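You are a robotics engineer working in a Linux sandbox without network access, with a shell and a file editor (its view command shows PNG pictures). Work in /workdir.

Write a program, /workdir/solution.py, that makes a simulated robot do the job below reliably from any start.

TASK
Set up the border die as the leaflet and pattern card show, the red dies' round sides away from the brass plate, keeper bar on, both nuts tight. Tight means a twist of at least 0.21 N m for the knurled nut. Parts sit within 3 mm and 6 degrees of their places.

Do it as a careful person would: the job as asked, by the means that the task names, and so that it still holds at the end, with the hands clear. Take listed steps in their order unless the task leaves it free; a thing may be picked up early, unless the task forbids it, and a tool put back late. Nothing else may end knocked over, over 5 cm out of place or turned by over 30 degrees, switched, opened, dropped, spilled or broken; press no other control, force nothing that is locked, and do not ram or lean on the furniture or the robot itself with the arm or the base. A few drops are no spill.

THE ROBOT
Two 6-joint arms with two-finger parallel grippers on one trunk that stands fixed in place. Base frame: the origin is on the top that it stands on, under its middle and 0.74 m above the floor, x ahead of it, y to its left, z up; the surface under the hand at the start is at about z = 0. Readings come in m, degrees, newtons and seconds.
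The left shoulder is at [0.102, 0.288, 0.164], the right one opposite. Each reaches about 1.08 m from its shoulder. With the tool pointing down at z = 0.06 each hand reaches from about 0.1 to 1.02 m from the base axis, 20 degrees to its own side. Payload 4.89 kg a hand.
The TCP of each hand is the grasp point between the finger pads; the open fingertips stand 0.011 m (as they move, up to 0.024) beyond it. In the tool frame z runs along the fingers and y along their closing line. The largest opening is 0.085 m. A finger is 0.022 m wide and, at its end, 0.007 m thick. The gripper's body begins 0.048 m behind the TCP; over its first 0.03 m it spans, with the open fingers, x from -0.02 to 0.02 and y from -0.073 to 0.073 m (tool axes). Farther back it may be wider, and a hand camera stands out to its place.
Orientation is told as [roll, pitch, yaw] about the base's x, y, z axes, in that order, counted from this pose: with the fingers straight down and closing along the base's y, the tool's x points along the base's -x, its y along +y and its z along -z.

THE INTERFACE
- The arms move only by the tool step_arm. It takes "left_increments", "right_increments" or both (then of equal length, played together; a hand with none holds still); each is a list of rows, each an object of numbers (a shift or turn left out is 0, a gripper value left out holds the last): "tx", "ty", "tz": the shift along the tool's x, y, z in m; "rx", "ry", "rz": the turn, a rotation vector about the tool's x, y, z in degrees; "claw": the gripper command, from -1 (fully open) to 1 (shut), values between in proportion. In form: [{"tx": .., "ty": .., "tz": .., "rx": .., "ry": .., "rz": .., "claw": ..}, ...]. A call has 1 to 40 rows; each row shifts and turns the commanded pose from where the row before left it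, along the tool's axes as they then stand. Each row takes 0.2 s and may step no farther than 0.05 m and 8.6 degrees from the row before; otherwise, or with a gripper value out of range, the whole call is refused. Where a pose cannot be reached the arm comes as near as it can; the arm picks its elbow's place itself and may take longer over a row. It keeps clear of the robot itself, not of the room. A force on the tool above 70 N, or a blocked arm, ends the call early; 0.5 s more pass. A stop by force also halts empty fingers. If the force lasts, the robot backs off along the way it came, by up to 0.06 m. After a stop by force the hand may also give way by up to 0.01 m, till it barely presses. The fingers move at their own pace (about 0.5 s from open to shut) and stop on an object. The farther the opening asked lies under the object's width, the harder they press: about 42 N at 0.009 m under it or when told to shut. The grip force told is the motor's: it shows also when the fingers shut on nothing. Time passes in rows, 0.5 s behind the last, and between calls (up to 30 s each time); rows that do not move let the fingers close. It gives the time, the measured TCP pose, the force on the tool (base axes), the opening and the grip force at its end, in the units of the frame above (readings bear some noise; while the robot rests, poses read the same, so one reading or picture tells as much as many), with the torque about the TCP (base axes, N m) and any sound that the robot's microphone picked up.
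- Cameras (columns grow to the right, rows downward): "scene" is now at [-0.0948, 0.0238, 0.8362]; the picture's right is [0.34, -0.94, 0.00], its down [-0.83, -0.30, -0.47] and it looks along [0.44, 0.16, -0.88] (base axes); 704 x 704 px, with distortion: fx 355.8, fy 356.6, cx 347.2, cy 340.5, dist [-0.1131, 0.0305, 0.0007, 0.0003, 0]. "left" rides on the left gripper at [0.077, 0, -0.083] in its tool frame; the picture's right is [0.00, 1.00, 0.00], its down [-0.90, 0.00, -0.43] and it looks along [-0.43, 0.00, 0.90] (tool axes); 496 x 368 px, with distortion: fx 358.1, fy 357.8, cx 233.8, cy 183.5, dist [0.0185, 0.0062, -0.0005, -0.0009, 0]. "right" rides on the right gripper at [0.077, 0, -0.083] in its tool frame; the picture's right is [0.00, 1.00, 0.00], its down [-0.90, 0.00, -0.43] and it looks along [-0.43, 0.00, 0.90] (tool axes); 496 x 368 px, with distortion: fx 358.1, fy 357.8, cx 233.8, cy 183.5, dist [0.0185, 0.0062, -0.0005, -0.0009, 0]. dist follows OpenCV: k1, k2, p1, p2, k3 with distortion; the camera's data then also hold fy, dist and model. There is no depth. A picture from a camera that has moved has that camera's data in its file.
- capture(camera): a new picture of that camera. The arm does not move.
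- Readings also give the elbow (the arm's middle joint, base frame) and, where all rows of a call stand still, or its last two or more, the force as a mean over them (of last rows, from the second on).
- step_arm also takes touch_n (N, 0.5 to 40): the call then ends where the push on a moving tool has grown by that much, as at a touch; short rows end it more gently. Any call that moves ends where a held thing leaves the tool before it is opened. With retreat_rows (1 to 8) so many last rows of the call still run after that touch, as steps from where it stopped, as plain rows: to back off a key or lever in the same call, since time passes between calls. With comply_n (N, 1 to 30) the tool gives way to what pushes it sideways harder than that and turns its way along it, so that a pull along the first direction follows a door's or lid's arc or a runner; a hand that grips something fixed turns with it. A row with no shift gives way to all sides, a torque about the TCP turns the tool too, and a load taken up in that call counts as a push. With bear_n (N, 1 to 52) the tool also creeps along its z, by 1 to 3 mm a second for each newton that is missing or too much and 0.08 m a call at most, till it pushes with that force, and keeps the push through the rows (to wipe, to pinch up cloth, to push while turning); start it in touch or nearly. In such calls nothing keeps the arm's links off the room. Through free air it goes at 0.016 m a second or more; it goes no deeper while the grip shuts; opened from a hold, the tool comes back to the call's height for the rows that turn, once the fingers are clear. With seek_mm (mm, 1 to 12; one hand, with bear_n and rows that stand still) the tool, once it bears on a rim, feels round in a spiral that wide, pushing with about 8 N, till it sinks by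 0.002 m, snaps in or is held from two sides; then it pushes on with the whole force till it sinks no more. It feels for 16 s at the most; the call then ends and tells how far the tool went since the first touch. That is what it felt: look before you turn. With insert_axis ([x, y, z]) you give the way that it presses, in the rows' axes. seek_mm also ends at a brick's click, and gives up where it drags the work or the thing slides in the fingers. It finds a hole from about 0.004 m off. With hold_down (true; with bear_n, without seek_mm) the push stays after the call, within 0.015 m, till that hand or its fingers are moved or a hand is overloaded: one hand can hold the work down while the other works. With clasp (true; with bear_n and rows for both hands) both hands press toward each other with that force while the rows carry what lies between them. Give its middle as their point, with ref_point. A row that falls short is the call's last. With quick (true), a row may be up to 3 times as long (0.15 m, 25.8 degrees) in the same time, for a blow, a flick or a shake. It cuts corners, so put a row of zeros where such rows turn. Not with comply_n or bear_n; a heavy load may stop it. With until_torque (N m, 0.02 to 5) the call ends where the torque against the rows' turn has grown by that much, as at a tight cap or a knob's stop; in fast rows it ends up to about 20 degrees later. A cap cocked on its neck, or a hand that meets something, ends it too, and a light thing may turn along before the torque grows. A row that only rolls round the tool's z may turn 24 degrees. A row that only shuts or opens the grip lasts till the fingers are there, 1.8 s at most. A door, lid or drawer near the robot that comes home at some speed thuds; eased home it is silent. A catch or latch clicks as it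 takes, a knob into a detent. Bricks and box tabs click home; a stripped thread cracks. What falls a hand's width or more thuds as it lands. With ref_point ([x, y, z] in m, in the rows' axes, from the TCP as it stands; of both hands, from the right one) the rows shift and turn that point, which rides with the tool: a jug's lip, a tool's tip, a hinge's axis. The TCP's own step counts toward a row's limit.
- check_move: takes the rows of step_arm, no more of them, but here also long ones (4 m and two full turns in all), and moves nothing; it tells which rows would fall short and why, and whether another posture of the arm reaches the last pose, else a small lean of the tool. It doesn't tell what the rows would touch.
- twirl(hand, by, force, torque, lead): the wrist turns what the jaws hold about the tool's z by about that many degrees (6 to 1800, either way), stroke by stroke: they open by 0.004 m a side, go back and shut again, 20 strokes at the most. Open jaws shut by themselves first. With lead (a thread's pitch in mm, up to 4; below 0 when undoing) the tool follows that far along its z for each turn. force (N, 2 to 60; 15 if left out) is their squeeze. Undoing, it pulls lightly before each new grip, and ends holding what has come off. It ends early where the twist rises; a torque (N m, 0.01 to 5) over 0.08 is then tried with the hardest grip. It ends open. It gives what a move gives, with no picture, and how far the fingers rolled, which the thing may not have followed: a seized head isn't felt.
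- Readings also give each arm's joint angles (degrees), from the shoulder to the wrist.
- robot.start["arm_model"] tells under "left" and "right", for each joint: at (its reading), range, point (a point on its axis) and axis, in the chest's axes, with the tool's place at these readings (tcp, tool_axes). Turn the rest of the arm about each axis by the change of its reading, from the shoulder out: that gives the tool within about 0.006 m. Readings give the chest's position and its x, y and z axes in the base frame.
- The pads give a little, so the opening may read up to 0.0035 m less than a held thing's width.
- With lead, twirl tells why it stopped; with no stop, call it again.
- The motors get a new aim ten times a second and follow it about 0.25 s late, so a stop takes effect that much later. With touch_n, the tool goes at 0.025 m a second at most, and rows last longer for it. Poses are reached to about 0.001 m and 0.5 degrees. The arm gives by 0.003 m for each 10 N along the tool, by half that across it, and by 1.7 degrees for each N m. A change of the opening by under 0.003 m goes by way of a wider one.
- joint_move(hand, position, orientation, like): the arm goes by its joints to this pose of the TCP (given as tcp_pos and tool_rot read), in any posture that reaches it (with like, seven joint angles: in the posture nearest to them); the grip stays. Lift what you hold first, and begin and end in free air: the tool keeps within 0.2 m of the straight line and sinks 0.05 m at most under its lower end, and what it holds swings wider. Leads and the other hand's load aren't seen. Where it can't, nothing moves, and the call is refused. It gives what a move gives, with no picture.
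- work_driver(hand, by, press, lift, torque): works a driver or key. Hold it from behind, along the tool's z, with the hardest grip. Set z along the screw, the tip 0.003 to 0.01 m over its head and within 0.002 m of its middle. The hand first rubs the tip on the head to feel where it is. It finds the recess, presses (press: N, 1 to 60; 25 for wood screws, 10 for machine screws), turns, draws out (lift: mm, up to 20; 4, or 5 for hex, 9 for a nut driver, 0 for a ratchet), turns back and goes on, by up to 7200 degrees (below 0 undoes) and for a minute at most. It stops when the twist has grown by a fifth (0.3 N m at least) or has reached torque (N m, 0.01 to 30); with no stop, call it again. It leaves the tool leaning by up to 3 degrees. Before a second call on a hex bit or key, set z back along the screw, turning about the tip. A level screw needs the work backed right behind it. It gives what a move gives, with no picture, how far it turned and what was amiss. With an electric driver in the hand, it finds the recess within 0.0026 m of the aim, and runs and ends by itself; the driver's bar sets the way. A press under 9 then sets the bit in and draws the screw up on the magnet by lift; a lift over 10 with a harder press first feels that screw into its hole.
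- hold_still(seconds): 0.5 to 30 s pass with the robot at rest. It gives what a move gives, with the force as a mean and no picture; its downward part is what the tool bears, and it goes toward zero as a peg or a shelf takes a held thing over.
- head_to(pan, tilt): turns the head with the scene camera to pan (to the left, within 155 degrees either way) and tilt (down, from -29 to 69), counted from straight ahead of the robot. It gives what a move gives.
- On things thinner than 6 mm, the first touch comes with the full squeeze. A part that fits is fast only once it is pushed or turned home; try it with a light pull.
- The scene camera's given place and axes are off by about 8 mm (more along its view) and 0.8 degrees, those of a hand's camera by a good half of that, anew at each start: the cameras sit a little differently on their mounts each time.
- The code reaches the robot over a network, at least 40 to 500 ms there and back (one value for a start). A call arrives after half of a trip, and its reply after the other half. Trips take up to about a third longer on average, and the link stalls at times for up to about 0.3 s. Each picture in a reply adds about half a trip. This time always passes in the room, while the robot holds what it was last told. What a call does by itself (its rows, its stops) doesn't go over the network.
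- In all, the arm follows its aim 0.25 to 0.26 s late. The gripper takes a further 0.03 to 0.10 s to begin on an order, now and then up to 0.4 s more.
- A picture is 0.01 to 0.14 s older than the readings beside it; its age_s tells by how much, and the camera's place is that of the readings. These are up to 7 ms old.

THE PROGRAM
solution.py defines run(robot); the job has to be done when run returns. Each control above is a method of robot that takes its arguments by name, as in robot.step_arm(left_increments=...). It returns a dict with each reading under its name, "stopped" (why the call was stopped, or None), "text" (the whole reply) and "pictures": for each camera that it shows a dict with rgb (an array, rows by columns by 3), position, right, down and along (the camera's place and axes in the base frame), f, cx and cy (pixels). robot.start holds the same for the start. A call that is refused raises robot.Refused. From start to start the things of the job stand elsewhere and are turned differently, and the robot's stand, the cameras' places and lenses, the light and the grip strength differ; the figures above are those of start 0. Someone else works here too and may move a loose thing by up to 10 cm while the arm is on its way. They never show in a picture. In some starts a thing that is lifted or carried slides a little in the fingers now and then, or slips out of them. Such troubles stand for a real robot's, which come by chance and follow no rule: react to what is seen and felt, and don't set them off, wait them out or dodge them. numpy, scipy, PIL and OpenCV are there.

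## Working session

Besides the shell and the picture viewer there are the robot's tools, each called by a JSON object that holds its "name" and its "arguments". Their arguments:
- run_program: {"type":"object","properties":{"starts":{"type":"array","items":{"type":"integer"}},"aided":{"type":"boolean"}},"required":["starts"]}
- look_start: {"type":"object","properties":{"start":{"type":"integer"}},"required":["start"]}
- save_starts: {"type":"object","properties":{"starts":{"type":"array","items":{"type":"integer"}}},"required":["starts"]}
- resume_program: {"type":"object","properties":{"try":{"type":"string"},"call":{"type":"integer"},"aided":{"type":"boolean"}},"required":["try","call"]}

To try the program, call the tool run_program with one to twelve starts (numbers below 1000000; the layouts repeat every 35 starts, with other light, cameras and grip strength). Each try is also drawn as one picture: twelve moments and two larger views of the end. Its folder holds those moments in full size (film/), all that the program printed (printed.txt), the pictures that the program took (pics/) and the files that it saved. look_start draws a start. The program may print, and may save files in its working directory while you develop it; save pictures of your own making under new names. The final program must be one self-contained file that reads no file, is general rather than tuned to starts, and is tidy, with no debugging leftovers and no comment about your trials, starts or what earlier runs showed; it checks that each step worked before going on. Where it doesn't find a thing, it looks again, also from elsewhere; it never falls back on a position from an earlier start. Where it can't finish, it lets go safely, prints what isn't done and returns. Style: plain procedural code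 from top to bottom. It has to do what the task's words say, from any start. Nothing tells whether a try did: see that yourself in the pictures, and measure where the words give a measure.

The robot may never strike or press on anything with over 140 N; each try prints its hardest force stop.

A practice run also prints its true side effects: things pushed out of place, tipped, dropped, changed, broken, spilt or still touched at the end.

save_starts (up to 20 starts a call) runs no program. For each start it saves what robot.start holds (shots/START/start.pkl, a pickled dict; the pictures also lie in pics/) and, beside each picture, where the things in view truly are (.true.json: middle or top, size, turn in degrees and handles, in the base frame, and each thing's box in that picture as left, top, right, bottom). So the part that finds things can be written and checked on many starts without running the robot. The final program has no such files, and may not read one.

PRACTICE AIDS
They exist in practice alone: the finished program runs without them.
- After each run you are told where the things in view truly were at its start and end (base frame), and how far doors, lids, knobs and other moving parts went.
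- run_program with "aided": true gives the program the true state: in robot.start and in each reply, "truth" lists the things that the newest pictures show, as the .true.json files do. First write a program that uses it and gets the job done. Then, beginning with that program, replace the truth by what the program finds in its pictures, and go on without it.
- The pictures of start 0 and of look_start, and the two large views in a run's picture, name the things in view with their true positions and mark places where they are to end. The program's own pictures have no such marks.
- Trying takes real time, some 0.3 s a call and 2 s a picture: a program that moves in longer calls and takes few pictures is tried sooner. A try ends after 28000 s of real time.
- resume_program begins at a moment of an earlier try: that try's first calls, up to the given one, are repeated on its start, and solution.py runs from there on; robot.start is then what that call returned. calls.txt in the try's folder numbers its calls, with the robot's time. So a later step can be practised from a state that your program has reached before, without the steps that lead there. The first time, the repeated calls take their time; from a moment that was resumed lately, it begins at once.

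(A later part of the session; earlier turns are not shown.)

```bash
cd /workdir; wc -l src/*.py solution.py; ls runs | tail -5
```

```text
    95 src/a_head.py
    68 src/b_models.py
   113 src/c_pictures.py
   130 src/d_find.py
   180 src/e_fit.py
   226 src/f_move.py
   582 src/g_job.py
    85 src/z_dev.py
  1479 solution.py
  2958 total
019_start24
019_start27
019_start5
019_start7
019_start9
```

```bash
cd /workdir; cat src/a_head.py src/b_models.py src/c_pictures.py
```

```text
"""Sets up the border die: nine dies into the holder, the keeper bar over them, both nuts tight.

Lengths are in m and angles in degrees. A pose of a hand is (x, y, z, yaw, tilt): the fingers always
close along a level line, and a positive tilt points them toward the side of the hand's camera.
A thing has a place (the middle of its underside) and axes; the round side of a red die is its +y.
The holder's x runs along its pockets and its +y points away from the brass plate.
"""
import re
from types import SimpleNamespace

import cv2
import numpy as np
from scipy.optimize import least_squares
from scipy.spatial.transform import Rotation

# The pattern card from end to end, and the pockets in the leaflet's order.
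PATTERN = ("red", "yellow", "red", "blue", "green", "blue", "red", "yellow", "red")
POCKET_ORDER = (4, 3, 5, 1, 7, 2, 6, 0, 8)

# The parts.
PITCH, STUD_X = 0.027, 0.152
HOLDER_LENGTH, HOLDER_WIDTH, HOLDER_TOP, POCKET_FLOOR = 0.344, 0.056, 0.028, 0.010
BOSS_TOP, STUD_TOP = 0.034, 0.068
SHANK_WIDTH, SHANK_TOP, HEAD_WIDTH, DIE_TOP = 0.0197, 0.024, 0.0138, 0.050
HEAD_MIDDLE = 0.038
KEEPER_LENGTH, KEEPER_WIDTH, KEEPER_TOP = 0.336, 0.034, 0.010
NUT_WIDTH, NUT_TOP, THREAD_MM = 0.0286, 0.013, 1.25
TWIST_NEEDED, TWIST_SURE, TWIST_AIM = 0.21, 0.25, 0.29
PAPER_TOP = 0.27

# The robot.
HANDS = ("left", "right")
BASE = {"left": np.array([0.06, 0.42]), "right": np.array([0.06, -0.42])}
SIDE = {"left": 1, "right": -1}
POLE = np.array([0.0, 0.0])
POLE_PARTS = [(0, 0, 0.024, 1.0), (0, 0, 0.056, 0.04), (0.04, 0, 0.028, 0.115)]
FINGERTIP, PAD_HALF = 0.024, 0.011
CAMERA_PLACE, CAMERA_VIEW = np.array([0.077, 0.0, -0.083]), np.array([-0.43, 0.0, 0.903])
CARRY_HEIGHT, BACK_OFF = 0.135, 0.086

# The map of the table top, as seen from above.
CELL, MAP_CORNER, MAP_SHAPE = 0.004, np.array([-0.24, -1.0]), (260, 450)
UP = np.array([0.0, 0.0, 1.0])


# ---------------------------------------------------------------- geometry

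def wrap(angle, period=360):
    return (angle + period / 2) % period - period / 2


def heading(angle):
    return np.array([np.cos(np.radians(angle)), np.sin(np.radians(angle)), 0.0])


def bearing(vector):
    return np.degrees(np.arctan2(vector[1], vector[0]))


def turned(yaw, pitch=0.0, roll=0.0):
    return Rotation.from_euler("xyz", [roll, pitch, yaw], degrees=True).as_matrix()


def tool_axes(yaw, tilt=0.0, roll=0.0):
    return turned(yaw, tilt, roll) * [-1, 1, -1]


def apart(a, b):
    """Distance as seen from above."""
    return np.linalg.norm(np.asarray(a)[..., :2] - np.asarray(b)[..., :2], axis=-1)


def new_thing(kind, place, axes=None, measured=False):
    return SimpleNamespace(kind=kind, place=np.array(place, float), measured=measured, astray=False,
                           axes=np.eye(3) if axes is None else axes)


def yaw_of(thing):
    return bearing(thing.axes[:, 0])


def point_of(thing, x, y=0.0, z=0.0):
    return thing.place + thing.axes @ [x, y, z]


def head_of(thing):
    """The middle of a die's coloured head; of other things, their place."""
    return point_of(thing, 0, 0, HEAD_MIDDLE) if thing.kind in PATTERN else thing.place


def over_bar(bar, points, length, width):
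    local = (np.asarray(points) - bar.place) @ bar.axes
    return (abs(local[..., 0]) < length / 2) & (abs(local[..., 1]) < width / 2)


# ---------------------------------------------------------------- edge models of the parts
# A model has a row for each point on an edge: the point, the edge's direction, the normals of
# the two faces that meet there, and whether the edge shows only as an outline.

def box_outline(length, width, x=0.0):
    return np.array([[-1, -1], [1, -1], [1, 1], [-1, 1]]) * [length / 2, width / 2] + [x, 0]


def round_outline(width, x=0.0, corners=24):
    return np.array([heading(360 * i / corners)[:2] * width / 2 + [x, 0] for i in range(corners)])


def edge_rows(start, end, normal, other_normal, spacing, outline_only=False):
    length = np.linalg.norm(end - start)
    count = max(1, int(length / spacing))
    return [np.r_[start + (end - start) * (i + 1) / (count + 1), (end - start) / length, normal,
                  other_normal, outline_only] for i in range(count)]


def sides_of(outline):
    """The start, end and outward normal of each side of an anticlockwise outline."""
    corners = np.c_[outline, np.zeros(len(outline))]
    ends = np.roll(corners, -1, axis=0)
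    normals = np.cross(ends - corners, UP)
    return list(zip(corners, ends, normals / np.linalg.norm(normals, axis=1)[:, None]))


def prism_edges(outline, bottom, top, spacing, with_foot=True):
    rows, sides = [], sides_of(outline)
    for i, (start, end, normal) in enumerate(sides):
        before = sides[i - 1][2]
        rows += edge_rows(start + top * UP, end + top * UP, normal, UP, spacing)
        if with_foot:
            rows += edge_rows(start + bottom * UP, end + bottom * UP, normal, -UP, spacing)
        rows += edge_rows(start + bottom * UP, start + top * UP, normal, before, spacing,
                          normal @ before > 0.5)
    return rows


def hole_edges(outline, top, spacing):
    return [row for start, end, normal in sides_of(outline)
            for row in edge_rows(start + top * UP, end + top * UP, UP, -normal, spacing)]


def build_models():
    half = HEAD_WIDTH / 2
    dee = np.array([[-half, -half], [half, -half]] + [heading(a)[:2] * half for a in range(0, 181, 18)])
    shank = prism_edges(box_outline(SHANK_WIDTH, SHANK_WIDTH), 0, SHANK_TOP, 0.003)
    square_die = shank + prism_edges(box_outline(HEAD_WIDTH, HEAD_WIDTH), SHANK_TOP, DIE_TOP, 0.003)
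    holder = prism_edges(box_outline(HOLDER_LENGTH, HOLDER_WIDTH), 0, HOLDER_TOP, 0.005, False)
    keeper = prism_edges(box_outline(KEEPER_LENGTH, KEEPER_WIDTH), 0, KEEPER_TOP, 0.005, False)
    for x in PITCH * np.arange(-4, 5):
        holder += hole_edges(box_outline(0.0232, 0.0232, x), HOLDER_TOP, 0.005)
        keeper += hole_edges(box_outline(0.0182, 0.0182, x), KEEPER_TOP, 0.004)
    for x in (-STUD_X, STUD_X):
        holder += prism_edges(round_outline(0.025, x), HOLDER_TOP, BOSS_TOP, 0.007, False)
        holder += prism_edges(round_outline(0.0078, x, 12), BOSS_TOP, STUD_TOP, 0.004, False)
        keeper += hole_edges(round_outline(0.0114, x, 12), KEEPER_TOP, 0.004)
    nut = prism_edges(round_outline(NUT_WIDTH, 0, 32), 0, NUT_TOP, 0.004)
    nut += hole_edges(round_outline(0.0085, 0, 16), NUT_TOP, 0.004)
    models = dict.fromkeys(("blue", "green", "yellow", "white"), square_die)
    models.update(red=shank + prism_edges(dee, SHANK_TOP, DIE_TOP, 0.003), nut=nut, keeper=keeper, holder=holder)
    return {kind: np.array(rows) for kind, rows in models.items()}


MODELS = build_models()


# ---------------------------------------------------------------- pictures

def given_axes(picture):
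    u, _, v = np.linalg.svd(np.array([picture["right"], picture["down"], picture["along"]]).T)
    return u @ v


def make_view(job, camera, picture, given_place):
    """A picture with its camera's data and with its pixels sorted by colour, as against the table's wood."""
    image = cv2.GaussianBlur(picture["rgb"].astype(np.float32), (0, 0), 0.5)
    level = np.log(image + 4)
    red, blue, light = level[..., 0] - level[..., 1], level[..., 2] - level[..., 1], level[..., 1]
    brown = (red - blue > 0.42) & (red - blue < 1.0) & (red > 0.05) & (red < 0.4)
    if brown.mean() > 0.05 or camera not in job.wood_colour:
        job.wood_colour[camera] = [np.median(channel[brown]) for channel in (red, blue, light)]
    red, blue, light = (c - wood for c, wood in zip((red, blue, light), job.wood_colour[camera]))
    grey = (red < -0.08) & (red > -0.35) & (blue > 0.17) & (blue < 0.6)
    masks = {
        "wood": (abs(red) < 0.11) & (abs(blue) < 0.16) & (light > -0.8) & (light < 0.5),
        "red": (red > 0.3) & (blue > -0.25 * red) | (red > 0.14) & (blue > 0.14),
        "nut": (red > 0.17) & (blue < -0.3 * red) | (red > -0.1) & (blue < 0.15) & (blue > -0.35) & (light > 0.5),
        "yellow": (red > -0.28) & ((red < 0.1) & (blue < -0.4) | (red < -0.04) & (blue < -0.12) & (light > 0.4)),
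        "blue": (red < -0.3) & (blue > 0.62),
        "green": (red < -0.36) & (blue < 0.28),
        "white": grey & (light > 0.3),
        "brass": (red > -0.1) & (red < 0.3) & (blue < -0.3),
        "dark": (light < 0.0) & (blue > 0.17),
    }
    clear = np.pad(np.ones(np.subtract(light.shape, 8), np.float32), 4)
    return SimpleNamespace(camera=camera, image=image, masks=masks, light=light, clear=clear, mount=job.mount[camera],
                           given_place=np.array(given_place), given_axes=given_axes(picture),
                           lens=np.array([picture[key] for key in ("f", "fy", "cx", "cy")]),
                           dist=np.array(picture["dist"], float))


def camera_of(view):
    """The camera's place and axes, corrected for the way it sits on its mount."""
    return (view.given_place + view.given_axes @ view.mount[:3],
            view.given_axes @ Rotation.from_rotvec(view.mount[3:]).as_matrix())


def project(view, points):
    """Pixels of points; those behind or far beside the camera come out far outside the picture."""
    place, axes = camera_of(view)
    local = (np.atleast_2d(points) - place) @ axes
    x, y = (np.clip(local[..., i] / np.maximum(local[..., 2], 1e-3), -3, 3) for i in (0, 1))
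    k1, k2, p1, p2, k3 = view.dist
    square = np.minimum(x * x + y * y, 3.0)
    gain = 1 + square * (k1 + square * (k2 + square * k3))
    bent = np.stack([x * gain + 2 * p1 * x * y + p2 * (square + 2 * x * x),
                     y * gain + p1 * (square + 2 * y * y) + 2 * p2 * x * y], axis=-1)
    return bent * view.lens[:2] + view.lens[2:]


def point_at_height(view, pixel, height):
    fx, fy, cx, cy = view.lens
    matrix = np.array([[fx, 0, cx], [0, fy, cy], [0, 0, 1]])
    place, axes = camera_of(view)
    ray = axes @ np.r_[cv2.undistortPoints(np.array([[pixel]], float), matrix, view.dist).ravel(), 1]
    return place + ray * (height - place[2]) / min(ray[2], -1e-3)


def sample(image, pixels):
    """The image's values at an array of pixels; zero outside of it."""
    grid = np.asarray(pixels, np.float32)
    values = cv2.remap(image.astype(np.float32, copy=False), grid.reshape(-1, grid.shape[-2], 2), None,
                       cv2.INTER_LINEAR)
    return values.reshape(grid.shape[:-1] + image.shape[2:])


def share(view, colour, points):
    """The share of these points that show the colour."""
    return sample(view.masks[colour], project(view, points)).mean()


def ring(middle, radius):
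    return np.asarray(middle) + radius * np.array([heading(a) for a in range(0, 360, 15)])


def map_points(height):
    rows, columns = np.indices(MAP_SHAPE)
    return np.dstack([MAP_CORNER[0] + CELL * rows, MAP_CORNER[1] + CELL * columns, np.full(MAP_SHAPE, height)])


def map_value(grid, points):
    cells = np.clip(np.round((np.asarray(points)[..., :2] - MAP_CORNER) / CELL), 0, np.array(MAP_SHAPE) - 1)
    return grid[cells[..., 0].astype(int), cells[..., 1].astype(int)]


def from_above(view, colour, height):
    return sample(view.masks[colour], project(view, map_points(height)))


def disc(width):
    return cv2.getStructuringElement(cv2.MORPH_ELLIPSE, (int(width) | 1, int(width) | 1))


def look(job, camera):
    picture = job.robot.capture(camera=camera)["pictures"][camera]
    if camera == "scene":
        return make_view(job, camera, picture, picture["position"])
    pose = pose_of(job, camera)
    view = make_view(job, camera, picture, pose[:3] + given_axes(picture) @ job.camera_offset[camera])
    points = gripper_points(job.now[camera + "_grip_width"])
    for side in (-1, 1):
        for front, back in ((0.03, -0.014), (-0.012, -0.05)):
            finger = points[(side * points[:, 1] > 0) & (points[:, 2] < front) & (points[:, 2] > back)]
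            outline = project(view, pose[:3] + finger @ tool_axes(*pose[3:]).T)
            cv2.fillConvexPoly(view.clear, cv2.convexHull(outline.astype(np.int32)), 0)
    dev_view(job, view)  #D
    return view
```

```bash
cd /workdir; cat src/d_find.py src/e_fit.py
```

```text
# ---------------------------------------------------------------- finding things roughly

def find_bar(body, wood, length, width):
    """The bar of this size on the map that has wood along both sides: (score, place, yaw)."""
    size = max(MAP_SHAPE)
    long, wide = int(length / CELL) | 1, int(width / CELL) | 1
    best = (-np.inf, None, None)
    for yaw in np.arange(-180, 0, 1.5):
        warp = cv2.getRotationMatrix2D((MAP_SHAPE[1] / 2, MAP_SHAPE[0] / 2), 90 - yaw, 1)
        warp[:, 2] += (size - np.array(MAP_SHAPE[::-1])) / 2
        inside, around = (cv2.warpAffine(grid, warp, (size, size)) for grid in (body, wood))
        flank, shift = cv2.blur(around, (1, 5)), wide // 2 + 3
        ridge = cv2.blur(inside, (1, wide)) * np.minimum(np.roll(flank, shift, 0), np.roll(flank, -shift, 0))
        score = cv2.blur(ridge - 0.5 * cv2.blur(around, (1, wide)), (long, 1))
        _, peak, _, spot = cv2.minMaxLoc(score)
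        if peak > best[0]:
            column, row = cv2.invertAffineTransform(warp) @ [*spot, 1]
            best = (peak, np.r_[MAP_CORNER + CELL * np.array([row, column]), 0], yaw)
    return best


def find_holder(view):
    dark, wood = (from_above(view, colour, HOLDER_TOP * 0.6) for colour in ("dark", "wood"))
    score, place, yaw = find_bar(dark, wood, HOLDER_LENGTH + 0.016, HOLDER_WIDTH + 0.004)
    return new_thing("holder", place, turned(yaw)) if score > 0.25 else None


def find_keeper(job, view):
    points = map_points(KEEPER_TOP)
    pixels = project(view, points)
    holder = over_bar(job.holder, points, HOLDER_LENGTH + 0.06, HOLDER_WIDTH + 0.03)
    metal = sample(~view.masks["wood"] & (view.clear > 0) & (view.light > -0.35), pixels) * ~holder
    metal = cv2.morphologyEx(metal, cv2.MORPH_CLOSE, disc(5))
    wood = np.maximum(sample(view.masks["wood"], pixels) * (1 - metal), holder)
    score, place, yaw = find_bar(metal, wood, KEEPER_LENGTH, KEEPER_WIDTH)
    return new_thing("keeper", place, turned(yaw)) if score > 0.25 else None


def find_blobs(view, kind):
    """Patches of this kind's colour and size, as things that stand on the table; each has its pixels."""
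    eye, axes = camera_of(view)
    height, least, most = (0.009, 250e-6, 1300e-6) if kind == "nut" else (HEAD_MIDDLE, 110e-6, 900e-6)
    mask = view.masks[kind].astype(np.uint8)
    if view.camera != "scene":
        mask = cv2.morphologyEx(cv2.morphologyEx(mask, cv2.MORPH_OPEN, disc(3)), cv2.MORPH_CLOSE, disc(5))
    count, labels, stats, middles = cv2.connectedComponentsWithStats(mask)
    found = []
    for label in range(1, count):
        left, top, wide, high, area = stats[label]
        if area < 8 or min(left, top, mask.shape[1] - left - wide, mask.shape[0] - top - high) < 1:
            continue
        point = point_at_height(view, middles[label], height)
        across = np.cross(point - eye, axes[:, 0])
        spans = np.array([across, np.cross(point - eye, across)])
        spans *= 1e-3 / np.linalg.norm(spans, axis=1)[:, None]
        pixel_area = 1e-6 / max(abs(np.linalg.det(project(view, point + spans) - project(view, point))), 1e-9)
        if least < area * pixel_area < most and max(wide, high) * np.sqrt(pixel_area) < 0.055:
            found.append(new_thing(kind, point * [1, 1, 0]))
            found[-1].pixel, found[-1].pixels = middles[label], np.argwhere(labels == label)[:, ::-1]
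    return found


def note_wall(job, view):
    """The right arm is kept within the right edge of the table, as a wall may stand behind it."""
    wood = cv2.morphologyEx((from_above(view, "wood", 0) > 0.5).astype(np.uint8), cv2.MORPH_OPEN, disc(7))
    _, labels, stats, _ = cv2.connectedComponentsWithStats(wood)
    table = np.isin(labels, 1 + np.flatnonzero(stats[1:, cv2.CC_STAT_AREA] * CELL ** 2 > 0.02))
    job.wall = min(MAP_CORNER[1] + CELL * np.argmax(table.sum(axis=0) * CELL > 0.1), -0.54) - 0.02


def note_backdrop(job, view):
    """For each y of the map, the x at which the leaflet, the card or the table's far edge begins."""
    points = map_points(0)
    wood = from_above(view, "wood", 0) > 0.5
    free = wood | over_bar(job.holder, points, HOLDER_LENGTH + 0.1, HOLDER_WIDTH + 0.07)
    covered = cv2.morphologyEx((~free).astype(np.uint8), cv2.MORPH_OPEN, disc(0.06 / CELL)) > 0
    covered &= points[..., 0] > job.holder.place[0] + 0.03
    foot = np.where(covered, points[..., 0], 1.0).min(axis=0)
    foot[foot < job.holder.place[0] + 0.05] = 1.0
    job.backdrop = cv2.erode(foot[None], np.ones((1, 11)))[0]


def before_backdrop(job, points):
    """How far points lie in front of the leaflet's and the card's foot."""
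    points = np.asarray(points)
    columns = np.clip((points[..., 1] - MAP_CORNER[1]) / CELL, 0, MAP_SHAPE[1] - 1).astype(int)
    return job.backdrop[columns] - points[..., 0]


def is_fixture(job, view, blob):
    """Whether a blob is a part that is already seated, the brass plate, the keeper's shine, a print or the robot."""
    for part in job.seated:
        middle = part.place + (0.009 if part.kind == "nut" else HEAD_MIDDLE + 0.004) * UP
        if part.kind == blob.kind and apart(point_at_height(view, blob.pixel, middle[2]), middle) < 0.015:
            return True
    plate = new_thing("plate", point_of(job.holder, 0, -HOLDER_WIDTH / 2), job.holder.axes)
    if blob.kind in ("yellow", "nut") and over_bar(plate, point_at_height(view, blob.pixel, HOLDER_TOP / 2), 0.1, 0.014):
        return True
    if blob.kind == "white" and job.keeper and over_bar(job.keeper, blob.place, KEEPER_LENGTH + 0.03, KEEPER_WIDTH + 0.02):
        return True
    return (before_backdrop(job, blob.place) < -0.005 or blob.place[1] < job.wall or apart(blob.place, POLE) < 0.05
            or min(apart(blob.place, BASE[hand]) for hand in HANDS) < 0.085)


def loose_blobs(job, view, kind):
    """The loose parts of a kind in a picture. One that has fallen onto the holder is marked as astray."""
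    found = []
    for blob in find_blobs(view, kind):
        blob.astray = over_bar(job.holder, blob.place, HOLDER_LENGTH + 0.02, HOLDER_WIDTH + 0.01)
        possible = kind in job.dropped if blob.astray else share(view, "wood", ring(blob.place, 0.027)) > 0.25
        if possible and not is_fixture(job, view, blob):
            found.append(blob)
    return found


def forget(job, thing, within):
    job.things = [each for each in job.things if each.kind != thing.kind or apart(each.place, thing.place) > within]


def note_things(job, view):
    """Brings the list of loose dies and nuts up to date with a picture."""
    job.things = [thing for thing in job.things if share(view, "wood", ring(thing.place + 0.008 * UP, 0.011)) < 0.95]
    for kind in ("red", "yellow", "blue", "green", "white", "nut"):
        for new in loose_blobs(job, view, kind):
            if view.camera != "scene":
                forget(job, new, 0.022)
            if not any(old.kind == kind and apart(old.place, new.place) <= 0.022 for old in job.things):
                job.things.append(new)


# ---------------------------------------------------------------- measuring things by their edges

def visible_edges(view, thing):
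    """The points of a thing's edges that the camera sees, and the edges' normals in the picture."""
    model = MODELS[thing.kind]
    sight = (camera_of(view)[0] - thing.place) @ thing.axes - model[:, :3]
    one, other = ((sight * model[:, i:i + 3]).sum(axis=1) > 0 for i in (6, 9))
    seen = np.where(model[:, 12] > 0, one ^ other, one | other)
    if thing.kind in PATTERN:
        head = np.array([[-0.0065, -0.0065, SHANK_TOP], [0.0065, 0.0065, DIE_TOP]])
        crossings = (head[:, None] - model[:, :3]) / (sight + 1e-9)
        enters, leaves = crossings.min(axis=0).max(axis=1), crossings.max(axis=0).min(axis=1)
        seen &= ~((0 < enters) & (enters < leaves))
    points = thing.place + model[seen, :3] @ thing.axes.T
    along = project(view, points + 1e-3 * model[seen, 3:6] @ thing.axes.T) - project(view, points)
    length = np.linalg.norm(along, axis=1)
    keep = length > 0.25 * np.median(length)
    return points[keep], along[keep, ::-1] * [-1, 1] / length[keep, None]


def best_match(view, guesses, shifts):
    """Of these guesses, each tried at each shift, the one whose edges the picture shows best."""
    across, down = (cv2.Sobel(view.image, cv2.CV_32F, *order, scale=1 / 8) for order in ((1, 0), (0, 1)))
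    contrast = np.dstack([(across * across).sum(axis=2), 2 * (across * down).sum(axis=2),
                          (down * down).sum(axis=2), view.clear])
    best = None
    for guess in guesses:
        points, normals = visible_edges(view, guess)
        values = sample(contrast, project(view, points + np.asarray(shifts)[:, None]))
        mix = np.c_[normals[:, 0] ** 2, normals[:, 0] * normals[:, 1], normals[:, 1] ** 2]
        aligned, total = (values[..., :3] * mix).sum(axis=2), values[..., 0] + values[..., 2] + 1e-6
        strength = np.sqrt(abs(aligned))
        scores = (((aligned / total) ** 4 * strength / (strength + 8) - 0.25) * values[..., 3]).sum(axis=1)
        if best is None or scores.max() > best.score:
            best = new_thing(guess.kind, guess.place + shifts[np.argmax(scores)], guess.axes)
            best.score = scores.max()
    return best


def shift_grid(first, second, step):
    """Shifts from -first to first and from -second to second (two vectors)."""
    counts = [2 * int(np.linalg.norm(vector) / step) + 1 for vector in (first, second)]
    return np.array([a * np.asarray(first) + b * np.asarray(second)
                     for a in np.linspace(-1, 1, counts[0]) for b in np.linspace(-1, 1, counts[1])])


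def edge_offsets(view, points, normals, reach):
    """How many pixels along its normal each point lies from an edge, whether it has one, and whether it is in view."""
    pixels, steps = project(view, points), np.arange(-reach - 1, reach + 1.01, 0.5)
    across = pixels[:, None] + normals[:, None] * steps[:, None]
    profile = sum(sample(view.image, across + side * normals[:, None, ::-1] * [-1, 1]) for side in (-1, 0, 1)) / 3
    slope, steps = np.linalg.norm(profile[:, 2:] - profile[:, :-2], axis=2), steps[1:-1]
    peak = np.argmax((slope * np.exp(-0.5 * (steps / reach) ** 2))[:, 1:-1], axis=1) + 1
    before, top, after = (slope[np.arange(len(peak)), peak + i] for i in (-1, 0, 1))
    offsets = steps[peak] + 0.5 * np.clip(0.5 * (before - after) / (before - 2 * top + after - 1e-9), -1, 1)
    in_view = sample(view.clear, pixels) > 0.99
    return offsets, in_view & (top >= before) & (top >= after) & (top > 4), in_view


def refine(views, thing, leeway, frame=np.eye(3), mount_leeway=(0,) * 6):
    """Fits a thing's pose, and the camera's mount if that has leeway, to the edges in the pictures.

    A leeway tells how far a pose may be off: three shifts and three turns (radians) in the frame's axes.
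    The thing's support is the number of edge points that show where they should, its quality their share.
    """
    scale, change = np.r_[leeway, mount_leeway], np.zeros(12)
    for reach in (3, 3, 2, 2, 1.5, 1.5):
        slopes, offsets, in_view = [], [], 0
        for view in views:
            points, normals = visible_edges(view, thing)
            offset, found, seen = edge_offsets(view, points, normals, reach)
            pull = np.stack([((project(view, points + 1e-4 * axis) - project(view, points)) * normals).sum(axis=1)
                             for axis in np.eye(3)], axis=1) / 1e-4
            eye, axes = camera_of(view)
            slopes.append(np.hstack([pull @ frame, np.cross(points - thing.place, pull) @ frame,
                                     -pull @ axes, -np.cross(points - eye, pull) @ axes])[found] * scale)
            offsets.append(offset[found])
            in_view += seen.sum()
        slopes, offsets, step = np.vstack(slopes), np.concatenate(offsets), np.zeros(12)
        for width in (reach / 2, reach / 3, 0.5, 0.4):
            weights = 1 / (1 + ((offsets - slopes @ step) / width) ** 2)
            step = np.linalg.solve((slopes.T * weights) @ slopes + np.eye(12), (slopes.T * weights) @ offsets - change)
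        change += step
        thing.support = (abs(offsets - slopes @ step) < 1).sum()
        thing.quality = thing.support / max(in_view, 40)
        step = step * scale
        thing.place = thing.place + frame @ step[:3]
        thing.axes = Rotation.from_rotvec(frame @ step[3:6]).as_matrix() @ thing.axes
        views[0].mount[:] += step[6:]
    thing.measured = True
    return thing


ON_TABLE = (0.01, 0.01, 0.0003, 0, 0, 0.2)


def measure_bar(view, bar, table, pitches=4):
    """The pose of a bar that lies at this height, near this one or up to so many pockets along from it."""
    guesses = [new_thing(bar.kind, np.r_[bar.place[:2], table], turned(yaw_of(bar) + turn))
               for turn in np.arange(-4, 4.1, 1)]
    step = (camera_of(view)[0][2] - table) / view.lens[0] * 2
    bar = best_match(view, guesses, shift_grid(0.015 * bar.axes[:, 0], 0.024 * bar.axes[:, 1], step))
    bar = refine([view], bar, ON_TABLE)
    bar = best_match(view, [bar], PITCH * np.arange(-pitches, pitches + 1)[:, None] * bar.axes[:, 0])
    return refine([view], bar, ON_TABLE)


def turn_to_arc(view, die):
    """Turns a red die by quarters, so that its round side is where the white arc on its top bulges."""
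    arc = np.array([heading(angle) for angle in range(10, 171, 10)])
    shifts = shift_grid([0.001, 0, 0], [0, 0.001, 0], 0.00033)[:, None] + DIE_TOP * UP
    options, contrasts = [die.axes @ turned(quarter) for quarter in (0, 90, 180, 270)], []
    for axes in options:
        on, within, opposite = (sample(view.light, project(view, die.place + (radius * arc + shifts) @ axes.T))
                                for radius in (0.0055, 0.003, -0.005))
        contrasts.append((np.percentile(on - within, 25, axis=1) + (on - opposite).mean(axis=1)).max())
    print("   arc", np.round(contrasts, 2))  #D
    return new_thing("red", die.place, options[np.argmax(contrasts)])


def head_overlap(view, die):
    """How well a die's head, at this pose, agrees with the patch of its colour (1 at best)."""
    corners = [point_of(die, x, y, z) for x, y in box_outline(HEAD_WIDTH, HEAD_WIDTH) for z in (SHANK_TOP, DIE_TOP)]
    head = cv2.fillConvexPoly(np.zeros(view.light.shape, np.uint8),
                              cv2.convexHull(project(view, corners).round().astype(np.int32)), 1) > 0
    _, labels = cv2.connectedComponents(view.masks[die.kind].astype(np.uint8))
    patch = np.isin(labels, labels[head]) & (labels > 0)
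    return (head & patch).sum() / max((head | patch).sum(), 1)


def measure_small(view, blob, table):
    """The pose of the nut, or of the standing or lying die, that shows as this blob."""
    shifts = shift_grid([0.004, 0, 0], [0, 0.004, 0], 0.00066)
    foot = np.r_[blob.place[:2], table]
    if blob.kind == "nut":
        return refine([view], best_match(view, [new_thing("nut", foot)], 2 * shifts), (0.01, 0.01, 0.0003, 0, 0, 0))
    head = point_at_height(view, project(view, blob.place + HEAD_MIDDLE * UP)[0], table + SHANK_WIDTH / 2)
    standing = [new_thing(blob.kind, foot, turned(yaw)) for yaw in range(0, 360 if blob.kind == "red" else 90, 6)]
    lying = [new_thing(blob.kind, head - HEAD_MIDDLE * heading(yaw), turned(yaw, 90)) for yaw in range(0, 360, 6)]
    standing, lying = (refine([view], best_match(view, guesses, shifts), ON_TABLE) for guesses in (standing, lying))
    print("   stand/lie", [(round(d.score, 1), round(d.quality, 2), round(head_overlap(view, d), 2)) for d in (standing, lying)])  #D
    if lying.score * head_overlap(view, lying) > 1.2 * standing.score * head_overlap(view, standing):
        return lying
    return refine([view], turn_to_arc(view, standing), ON_TABLE) if blob.kind == "red" else standing


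def measure(job, view, thing):
    """The thing as this picture shows it, also if it has been moved meanwhile; None if it doesn't show."""
    table = job.holder.place[2]
    if thing.kind == "keeper":
        fits = [measure_bar(view, rough, table) for rough in (thing, find_keeper(job, view)) if rough]
        found = max(fits, key=lambda fit: fit.support * (apart(fit.place, job.holder.place) > 0.02))
    else:
        blobs = [blob for blob in loose_blobs(job, view, thing.kind) if not blob.astray]
        blob = min(blobs, key=lambda each: apart(each.place, thing.place), default=None)
        found = measure_small(view, thing, table) if blob is None or apart(blob.place, thing.place) > 0.02 else None
        if blob and (found is None or found.quality < 0.5):
            found = measure_small(view, blob, table)
        elif found.quality < 0.5:
            return None
    print("   measured", found.kind, found.place.round(4), round(yaw_of(found), 1), "up", found.axes[2, 2].round(2), "q", round(found.quality, 2))  #D
    return found if found.quality > (0.4 if thing.kind == "keeper" else 0.3) else None


def measure_astray(views, blobs):
    """A part in any posture, from its blobs in two views from above. It counts as standing under its top,
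    its x runs along its blob, and its stretch tells how much longer than wide that is."""
    heights = np.arange(0.008, 0.1, 0.0005)
    points = [np.array([point_at_height(view, blob.pixel, z) for z in heights]) for view, blob in zip(views, blobs)]
    gaps = apart(*points)
    top = np.mean(points, axis=0)[np.argmin(gaps)]
    outline = np.array([point_at_height(views[0], pixel, top[2])[:2] for pixel in blobs[0].pixels[::3]])
    spreads, directions = np.linalg.eigh(np.cov(outline.T))
    tall = NUT_TOP if blobs[0].kind == "nut" else DIE_TOP
    thing = new_thing(blobs[0].kind, top - tall * UP, turned(bearing(directions[:, 1])), True)
    thing.astray, thing.stretch = True, np.sqrt(spreads[1] / spreads[0])
    print("   astray", top.round(4), round(yaw_of(thing)), round(thing.stretch, 2), "gap", gaps.min().round(4))  #D
    return thing if gaps.min() < 0.004 else None
```

```bash
cd /workdir; cat src/f_move.py src/z_dev.py
```

```text
# ---------------------------------------------------------------- room for the arm

def gripper_points(opening):
    """Points on the skin of the fingers, the gripper's body, its camera and the wrist, in the tool frame."""
    inner = opening / 2
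    tip = FINGERTIP - 0.013 * max(0.0, (opening - 0.035) / 0.05) ** 1.5
    sections = [(tip, PAD_HALF, inner), (tip, PAD_HALF, inner + 0.0075), (tip - 0.008, PAD_HALF, inner + 0.012),
                (tip - 0.022, PAD_HALF, inner + 0.014), (-0.013, PAD_HALF, inner), (-0.013, PAD_HALF, inner + 0.014),
                (-0.023, 0.014, inner + 0.033), (-0.036, 0.02, inner + 0.038), (-0.048, 0.02, 0.02),
                (-0.048, 0.02, max(0.06, inner + 0.035)), (-0.07, 0.02, 0.075)]
    points = [(i * x, j * y, z) for z, x, y in sections for i in (-1, 0, 1) for j in (-1, 1)]
    points += [(x, y, z) for x in (0.05, 0.1) for y in (-0.025, 0, 0.025) for z in (-0.065, -0.11)]
    points += [radius * heading(angle) + z * UP for angle in range(0, 360, 45)
               for z, radius in ((-0.08, 0.042), (-0.13, 0.045), (-0.19, 0.05), (-0.25, 0.065))]
    return np.array(points)


def arm_shape(hand, pose):
    """The bearing of the arm's plane, its wrist's distance from the base, its stretch, elbow and forearm end."""
    along = tool_axes(*pose[3:])[:, 2]
    wrist = pose[:3] - 0.242 * along
    shoulder = np.r_[BASE[hand], 0.164]
    radius = apart(wrist, shoulder)
    plane = bearing(wrist - shoulder) + SIDE[hand] * np.degrees(np.arcsin(min(1.0, 0.133 / radius)))
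    link = np.cross(heading(plane + 90), along)
    end = wrist + 0.1 * link / np.linalg.norm(link) - shoulder
    out, up = end @ heading(plane), end[2]
    stretch = np.hypot(out, up)
    rise = np.arctan2(up, out) + np.arccos(np.clip((0.425 ** 2 + stretch ** 2 - 0.392 ** 2) / (0.85 * stretch), -1, 1))
    elbow = shoulder + 0.425 * (np.cos(rise) * heading(plane) + np.sin(rise) * UP)
    return SimpleNamespace(plane=plane, radius=radius, stretch=stretch, elbow=elbow,
                           end=shoulder + out * heading(plane) + up * UP)


def obstacles(job, hand, but=None):
    """What is in a hand's way, as upright cylinders (x, y, radius, top); the other arm counts as parked."""
    other = BASE[HANDS[hand == "left"]]
    found = POLE_PARTS + [(*BASE[hand], 0.075, 0.25), (*other, 0.075, 1.0), (*other * [0.8, 0.67], 0.07, 1.0)]
    for x in np.linspace(-0.162, 0.162, 37):
        found += [(*point_of(job.holder, x, y)[:2], 0.012, HOLDER_TOP) for y in (-0.017, 0, 0.017)]
    for side in (-1, 1):
        found += [(*point_of(job.holder, side * STUD_X)[:2], 0.013, STUD_TOP),
                  (*point_of(job.holder, side * 0.185)[:2], 0.014, 0.012)]
    loose = [thing for thing in job.things + [job.keeper]
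             if thing and not (but and thing.kind == but.kind and apart(thing.place, head_of(but)) < 0.025)]
    for thing in loose + job.seated:
        foot = HOLDER_TOP if thing.astray else thing.place[2]
        if thing.kind == "keeper":
            found += [(*point_of(thing, x)[:2], 0.018, foot + KEEPER_TOP) for x in np.linspace(-0.155, 0.155, 32)]
        elif thing.kind == "nut":
            found.append((*thing.place[:2], 0.015, foot + NUT_TOP))
        else:
            found.append((*thing.place[:2], 0.009 if foot > 0.005 else 0.013, foot + DIE_TOP))
    return np.array(found)


def room_at(job, cylinders, points):
    """The least distance of these points from the things, the leaflet, the card and the wall."""
    cylinders = cylinders[cylinders[:, 3] > points[:, 2].min() - 0.03]
    beside = apart(points[:, None], cylinders[None]) - cylinders[:, 2]
    things = np.maximum(beside, points[:, 2:] - cylinders[:, 3]).min()
    paper = np.maximum(0.9 * (before_backdrop(job, points) + 0.45 * points[:, 2]), points[:, 2] - PAPER_TOP).min()
    return min(things, paper, points[:, 1].min() - job.wall)


def room_for(job, hand, pose, points, cylinders):
    """The room that the arm has at this pose; below zero if it would touch something or is out of reach."""
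    arm = arm_shape(hand, pose)
    if arm.radius < 0.2 or arm.stretch > 0.805 or abs(arm.plane) > 165:
        return -1.0
    return min(room_at(job, cylinders, pose[:3] + points @ tool_axes(*pose[3:]).T),
               min(arm.elbow[1], arm.end[1]) - 0.07 - job.wall)


# ---------------------------------------------------------------- moving

def pose_of(job, hand):
    _, tilt, yaw = job.now[hand + "_tool_rot"]
    return unwound(hand, np.r_[job.now[hand + "_tcp_pos"], yaw, tilt])


def unwound(hand, pose):
    """The pose with its yaw counted the way that the wrist can turn."""
    plane = arm_shape(hand, pose).plane
    return np.r_[pose[:3], plane + wrap(pose[3] - plane), pose[4]]


def raised(pose, by):
    return pose + [0, 0, by, 0, 0]


def backed(pose, by):
    return np.r_[pose[:3] - by * tool_axes(*pose[3:])[:, 2], pose[3:]]


def poses_along(corners, step=0.04, turn=8.0):
    poses = []
    for start, end in zip(corners, corners[1:]):
        count = int(max(np.linalg.norm((end - start)[:3]) / step, np.linalg.norm((end - start)[3:]) / turn)) + 1
        poses += [start + (end - start) * (i + 1) / count for i in range(count)]
    return poses


def rows_through(job, hand, poses):
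    roll, tilt, yaw = job.now[hand + "_tool_rot"]
    place, axes, rows = np.array(job.now[hand + "_tcp_pos"]), tool_axes(yaw, tilt, roll), []
    for pose in poses:
        next_axes = tool_axes(*pose[3:])
        row = np.r_[(pose[:3] - place) @ axes, Rotation.from_matrix(axes.T @ next_axes).as_rotvec(degrees=True)]
        rows.append(dict(zip(("tx", "ty", "tz", "rx", "ry", "rz"), row.tolist())))
        place, axes = pose[:3], next_axes
    return rows


def play(job, hand, rows, **options):
    job.now = job.robot.step_arm(**{hand + "_increments": rows}, **options)
    return job.now["stopped"] is None


def claw_for(opening):
    return float(np.clip(1 - 2 * opening / 0.085, -1, 1))


def set_opening(job, hand, opening):
    play(job, hand, [{"claw": claw_for(opening)}])
    return job.now[hand + "_grip_width"]


def drive(job, hand, corners, step=0.04, rest=0, opening=None, **options):
    """Moves through the corners; tells whether the hand got to the last one."""
    rows = rows_through(job, hand, poses_along([pose_of(job, hand)] + list(corners), step)) + [{}] * rest
    if opening is not None:
        rows[0]["claw"] = claw_for(opening)
    for first in range(0, len(rows), 40):
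        if not play(job, hand, rows[first:first + 40], **options):
            return False
    return np.linalg.norm((pose_of(job, hand) - corners[-1])[:3]) < 0.008


def move(job, hand, pose, **options):
    """A straight move that turns the hand the short way."""
    yaw = pose_of(job, hand)[3]
    return drive(job, hand, [np.r_[pose[:3], yaw + wrap(pose[3] - yaw), pose[4]]], **options)


def settle(job, hand, pose):
    """Moves to a pose and corrects what is left of the error."""
    for _ in range(4):
        if not move(job, hand, pose, step=0.02):
            return False
        error = pose_of(job, hand) - pose
        if apart(error, [0, 0]) < 0.0004 and abs(error[2]) < 0.001 and abs(wrap(error[3])) < 0.3:
            break
    return True


def rows_short(job, hand, corners):
    """How many rows of this way remain from the first one that the arm can't do; zero if it can do all."""
    rows = rows_through(job, hand, poses_along([pose_of(job, hand)] + list(corners), 0.4, 90))
    short = re.search(r"fall short\D*(\d*)", job.robot.check_move(**{hand + "_increments": rows})["text"])
    return max(1, len(rows) + 1 - int(short[1] or 1)) if short else 0


def in_the_open(job, pose):
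    """The pose, shifted away from the pole, the arms' bases and the leaflet to where the hand can turn."""
    place = pose[:2] - [max(0, 0.14 - before_backdrop(job, pose)) * (pose[2] < 0.3), 0]
    for middle, distance in ((POLE, 0.2), (BASE["left"], 0.32), (BASE["right"], 0.32)):
        place = middle + (place - middle) * max(1, distance / apart(place, middle))
    return np.r_[place, pose[2:]]


def routes(job, hand, start, end):
    """Ways from one pose to another: straight, by the open, or round the arm's base; low ones first."""
    azimuth = (bearing(start[:2] - BASE[hand]) + bearing(end[:2] - BASE[hand])) / 2
    for height in (CARRY_HEIGHT, 0.22, 0.36):
        up, down = (raised(pose, max(0, height - pose[2])) for pose in (start, end))
        out, back = in_the_open(job, up), in_the_open(job, down)
        yield [up, down, end]
        yield [up, out, back, down, end]
        for hub in (BASE[hand] + 0.36 * heading(azimuth)[:2], [0.3, 0.25 * BASE[hand][1]]):
            yield [up, out, np.r_[hub, (out + back)[2:] / 2], back, down, end]
            yield [up, out, np.r_[hub, out[2:]], np.r_[hub, back[2:]], back, down, end]


def find_route(job, hand, end, points, cylinders, onward=()):
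    """The corners of a free way to a pose from which the onward poses are in reach too, or None."""
    start, end = pose_of(job, hand), unwound(hand, end)
    onward = [np.r_[pose[:3], end[3] + wrap(pose[3] - end[3]), pose[4]] for pose in onward]
    needed = min(0.008, room_for(job, hand, start, points, cylinders) - 0.002,
                 room_for(job, hand, end, points, cylinders) - 0.002)
    refusals = 0
    for route in routes(job, hand, start, end):
        corners = [b for a, b in zip([start] + route, route) if abs(b - a).max() > 0.002] or [end]
        if all(room_for(job, hand, pose, points, cylinders) > needed for pose in poses_along([start] + corners, 0.03, 15)):
            short, refusals = rows_short(job, hand, corners + onward), refusals + 1
            if not short:
                return corners
            if short <= len(onward) or refusals == 7:
                break
    return None


def travel(job, hand, poses, opening):
    """Takes an empty hand to the first of these poses that it can get to."""
    points, cylinders = gripper_points(opening), obstacles(job, hand)
    for pose in poses:
        route = room_for(job, hand, pose, points, cylinders) > 0.01 and find_route(job, hand, pose, points, cylinders)
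        if route:
            return drive(job, hand, route, rest=2, opening=opening)
    return False


def park(job, hand, outward=-5):
    """Stands an arm upright over its base, out of the other arm's way and out of the head's view."""
    poses = [np.r_[BASE[hand] + 0.3 * heading(SIDE[hand] * (angle - 26))[:2], 0.62, SIDE[hand] * angle, 0]
             for angle in (outward, 20, -5, -20)]
    job.parked[hand] = travel(job, hand, poses, 0.05)


def look_at(job, hand, point, distance, attitudes):
    """A picture of a point from that far, at the first of the attitudes (yaw, tilt) that is in reach."""
    poses = [np.r_[point - tool_axes(*attitude) @ (CAMERA_PLACE + distance * CAMERA_VIEW), attitude]
             for attitude in attitudes]
    return look(job, hand) if travel(job, hand, poses, 0.085) else None




# ---- development only
import pickle, time as _time
DEV = SimpleNamespace(n=0, log=None)
np.set_printoptions(suppress=True, linewidth=250, legacy="1.25")


def dev_view(job, view, thing=0):
    if not hasattr(view, "n"):
        view.n = DEV.n
        pickle.dump(dict(pic=DEV.pic, camera=view.camera, place=view.given_place, mount=view.mount.copy(), truth=DEV.truth,
                         clear=np.packbits(view.clear > 0), holder=job.holder, seated=job.seated, dropped=job.dropped, wall=job.wall, backdrop=job.backdrop,
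                         now={k: v for k, v in job.now.items() if k != "pictures"}), open("v%03d.pkl" % view.n, "wb"))
    if thing != 0 or view.camera == "scene":
        im = cv2.resize(view.image[:, :, ::-1].astype(np.uint8), None, fx=2, fy=2, interpolation=cv2.INTER_CUBIC)
        dot = lambda P, c: [cv2.circle(im, tuple(int(x) for x in (u + .5) * 2), 1, c, -1) for u in project(view, P)]
        if thing:
            dot(visible_edges(view, thing)[0], (0, 255, 0))
        for t in job.things:
            dot(ring(t.place, .014), (255, 0, 255))
        if view.camera == "scene":
            y = MAP_CORNER[1] + CELL * np.arange(MAP_SHAPE[1])
            dot(np.c_[job.backdrop, y, 0 * y], (0, 0, 255)); dot(np.c_[y, job.wall + 0 * y, 0 * y], (255, 0, 0))
            for b in (job.holder, job.keeper):
                if b: dot(visible_edges(view, b)[0], (0, 255, 0))
        cs, _ = cv2.findContours((view.clear > 0).astype(np.uint8), cv2.RETR_LIST, cv2.CHAIN_APPROX_SIMPLE)
        cv2.drawContours(im, [c * 2 for c in cs], -1, (255, 255, 0), 1)
        cv2.imwrite("d%03d.jpg" % view.n, im)
        if thing and DEV.truth:
            c = [t for t in DEV.truth if t["name"][:3] == {"nut": "knu"}.get(thing.kind, thing.kind[:3])]
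            if c:
                t = min(c, key=lambda t: apart(t["centre"], thing.place))
                mid = point_of(thing, 0, 0, {"nut": .0065, "keeper": .005}.get(thing.kind, .025))
                print("   vs truth #%d" % view.n, ((mid - t["centre"]) * 1000).round(1), "yaw", round(wrap(yaw_of(thing) - t["yaw"], {"red": 360, "keeper": 180}.get(thing.kind, 90)), 1), "tilt", t["tilt"])


def dev_nuts(job, hand):
    if not DEV.truth: return ""
    r = job.robot.capture(camera=hand)
    return [(t["centre"][2], t["yaw"]) for t in r["truth"] if t["name"][:3] == "knu" and apart(t["centre"], job.now[hand + "_tcp_pos"]) < .03]


def dev_hold(job, thing, axes):
    c = [t for t in DEV.truth or [] if t["name"][:3] == {"nut": "knu"}.get(thing.kind, thing.kind[:3])]
    if c:
        t = min(c, key=lambda t: np.linalg.norm(t["centre"] - thing.place))
        mid = point_of(thing, 0, 0, {"nut": .0065, "keeper": .005}.get(thing.kind, .025))
        print("   true slide", (((t["centre"] - mid) @ axes) * 1000).round(1), "tilt", t["tilt"])


def _wrap(robot):
    w = SimpleNamespace(start=robot.start, Refused=robot.Refused)
    def make(name):
        def call(**kw):
            r = getattr(robot, name)(**kw); DEV.n += 1
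            if name == "capture":
                DEV.pic = r["pictures"][kw["camera"]]; DEV.truth = r.get("truth")
            elif name == "check_move":
                if "fall short" in r["text"]: DEV.log.write("%d check %s\n" % (DEV.n, r["text"][:130].replace("\n", " ")))
            else:
                h = kw.get("hand") or ("left" if "left_increments" in kw else "right")
                DEV.log.write("%d %s %s t=%s %s %s F%s M%s w=%s g=%s %s %s | %s\n" % (DEV.n, name, h, r["time"], r[h + "_tcp_pos"], r[h + "_tool_rot"], r[h + "_ft_force"], r[h + "_moment"], r[h + "_grip_width"], r[h + "_finger_force"],
                              {k: (len(v) if isinstance(v, list) else v) for k, v in kw.items()}, r["stopped"], r["text"].split("head pan")[1][22:].strip()))
                if r["stopped"] and "touch_n" not in kw and "seek_mm" not in kw: print("  !! call", DEV.n, r["stopped"])
            DEV.log.flush()
            return r
        return call
    for name in ("step_arm", "capture", "check_move", "twirl", "head_to", "hold_still", "joint_move"):
        setattr(w, name, make(name))
    return w


_run = run


def run(robot):
    DEV.log = open("log.txt", "w"); t = _time.process_time()
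    import sys
    out, sys.stdout = sys.stdout, open("dev.txt", "w", buffering=1)
    try:
        _run(_wrap(robot))
    finally:
        sys.stdout.close(); sys.stdout = out
    print("calls", DEV.n, "cpu", round(_time.process_time() - t), [l[:90] for l in open("dev.txt") if l.startswith("Stopped")])
```

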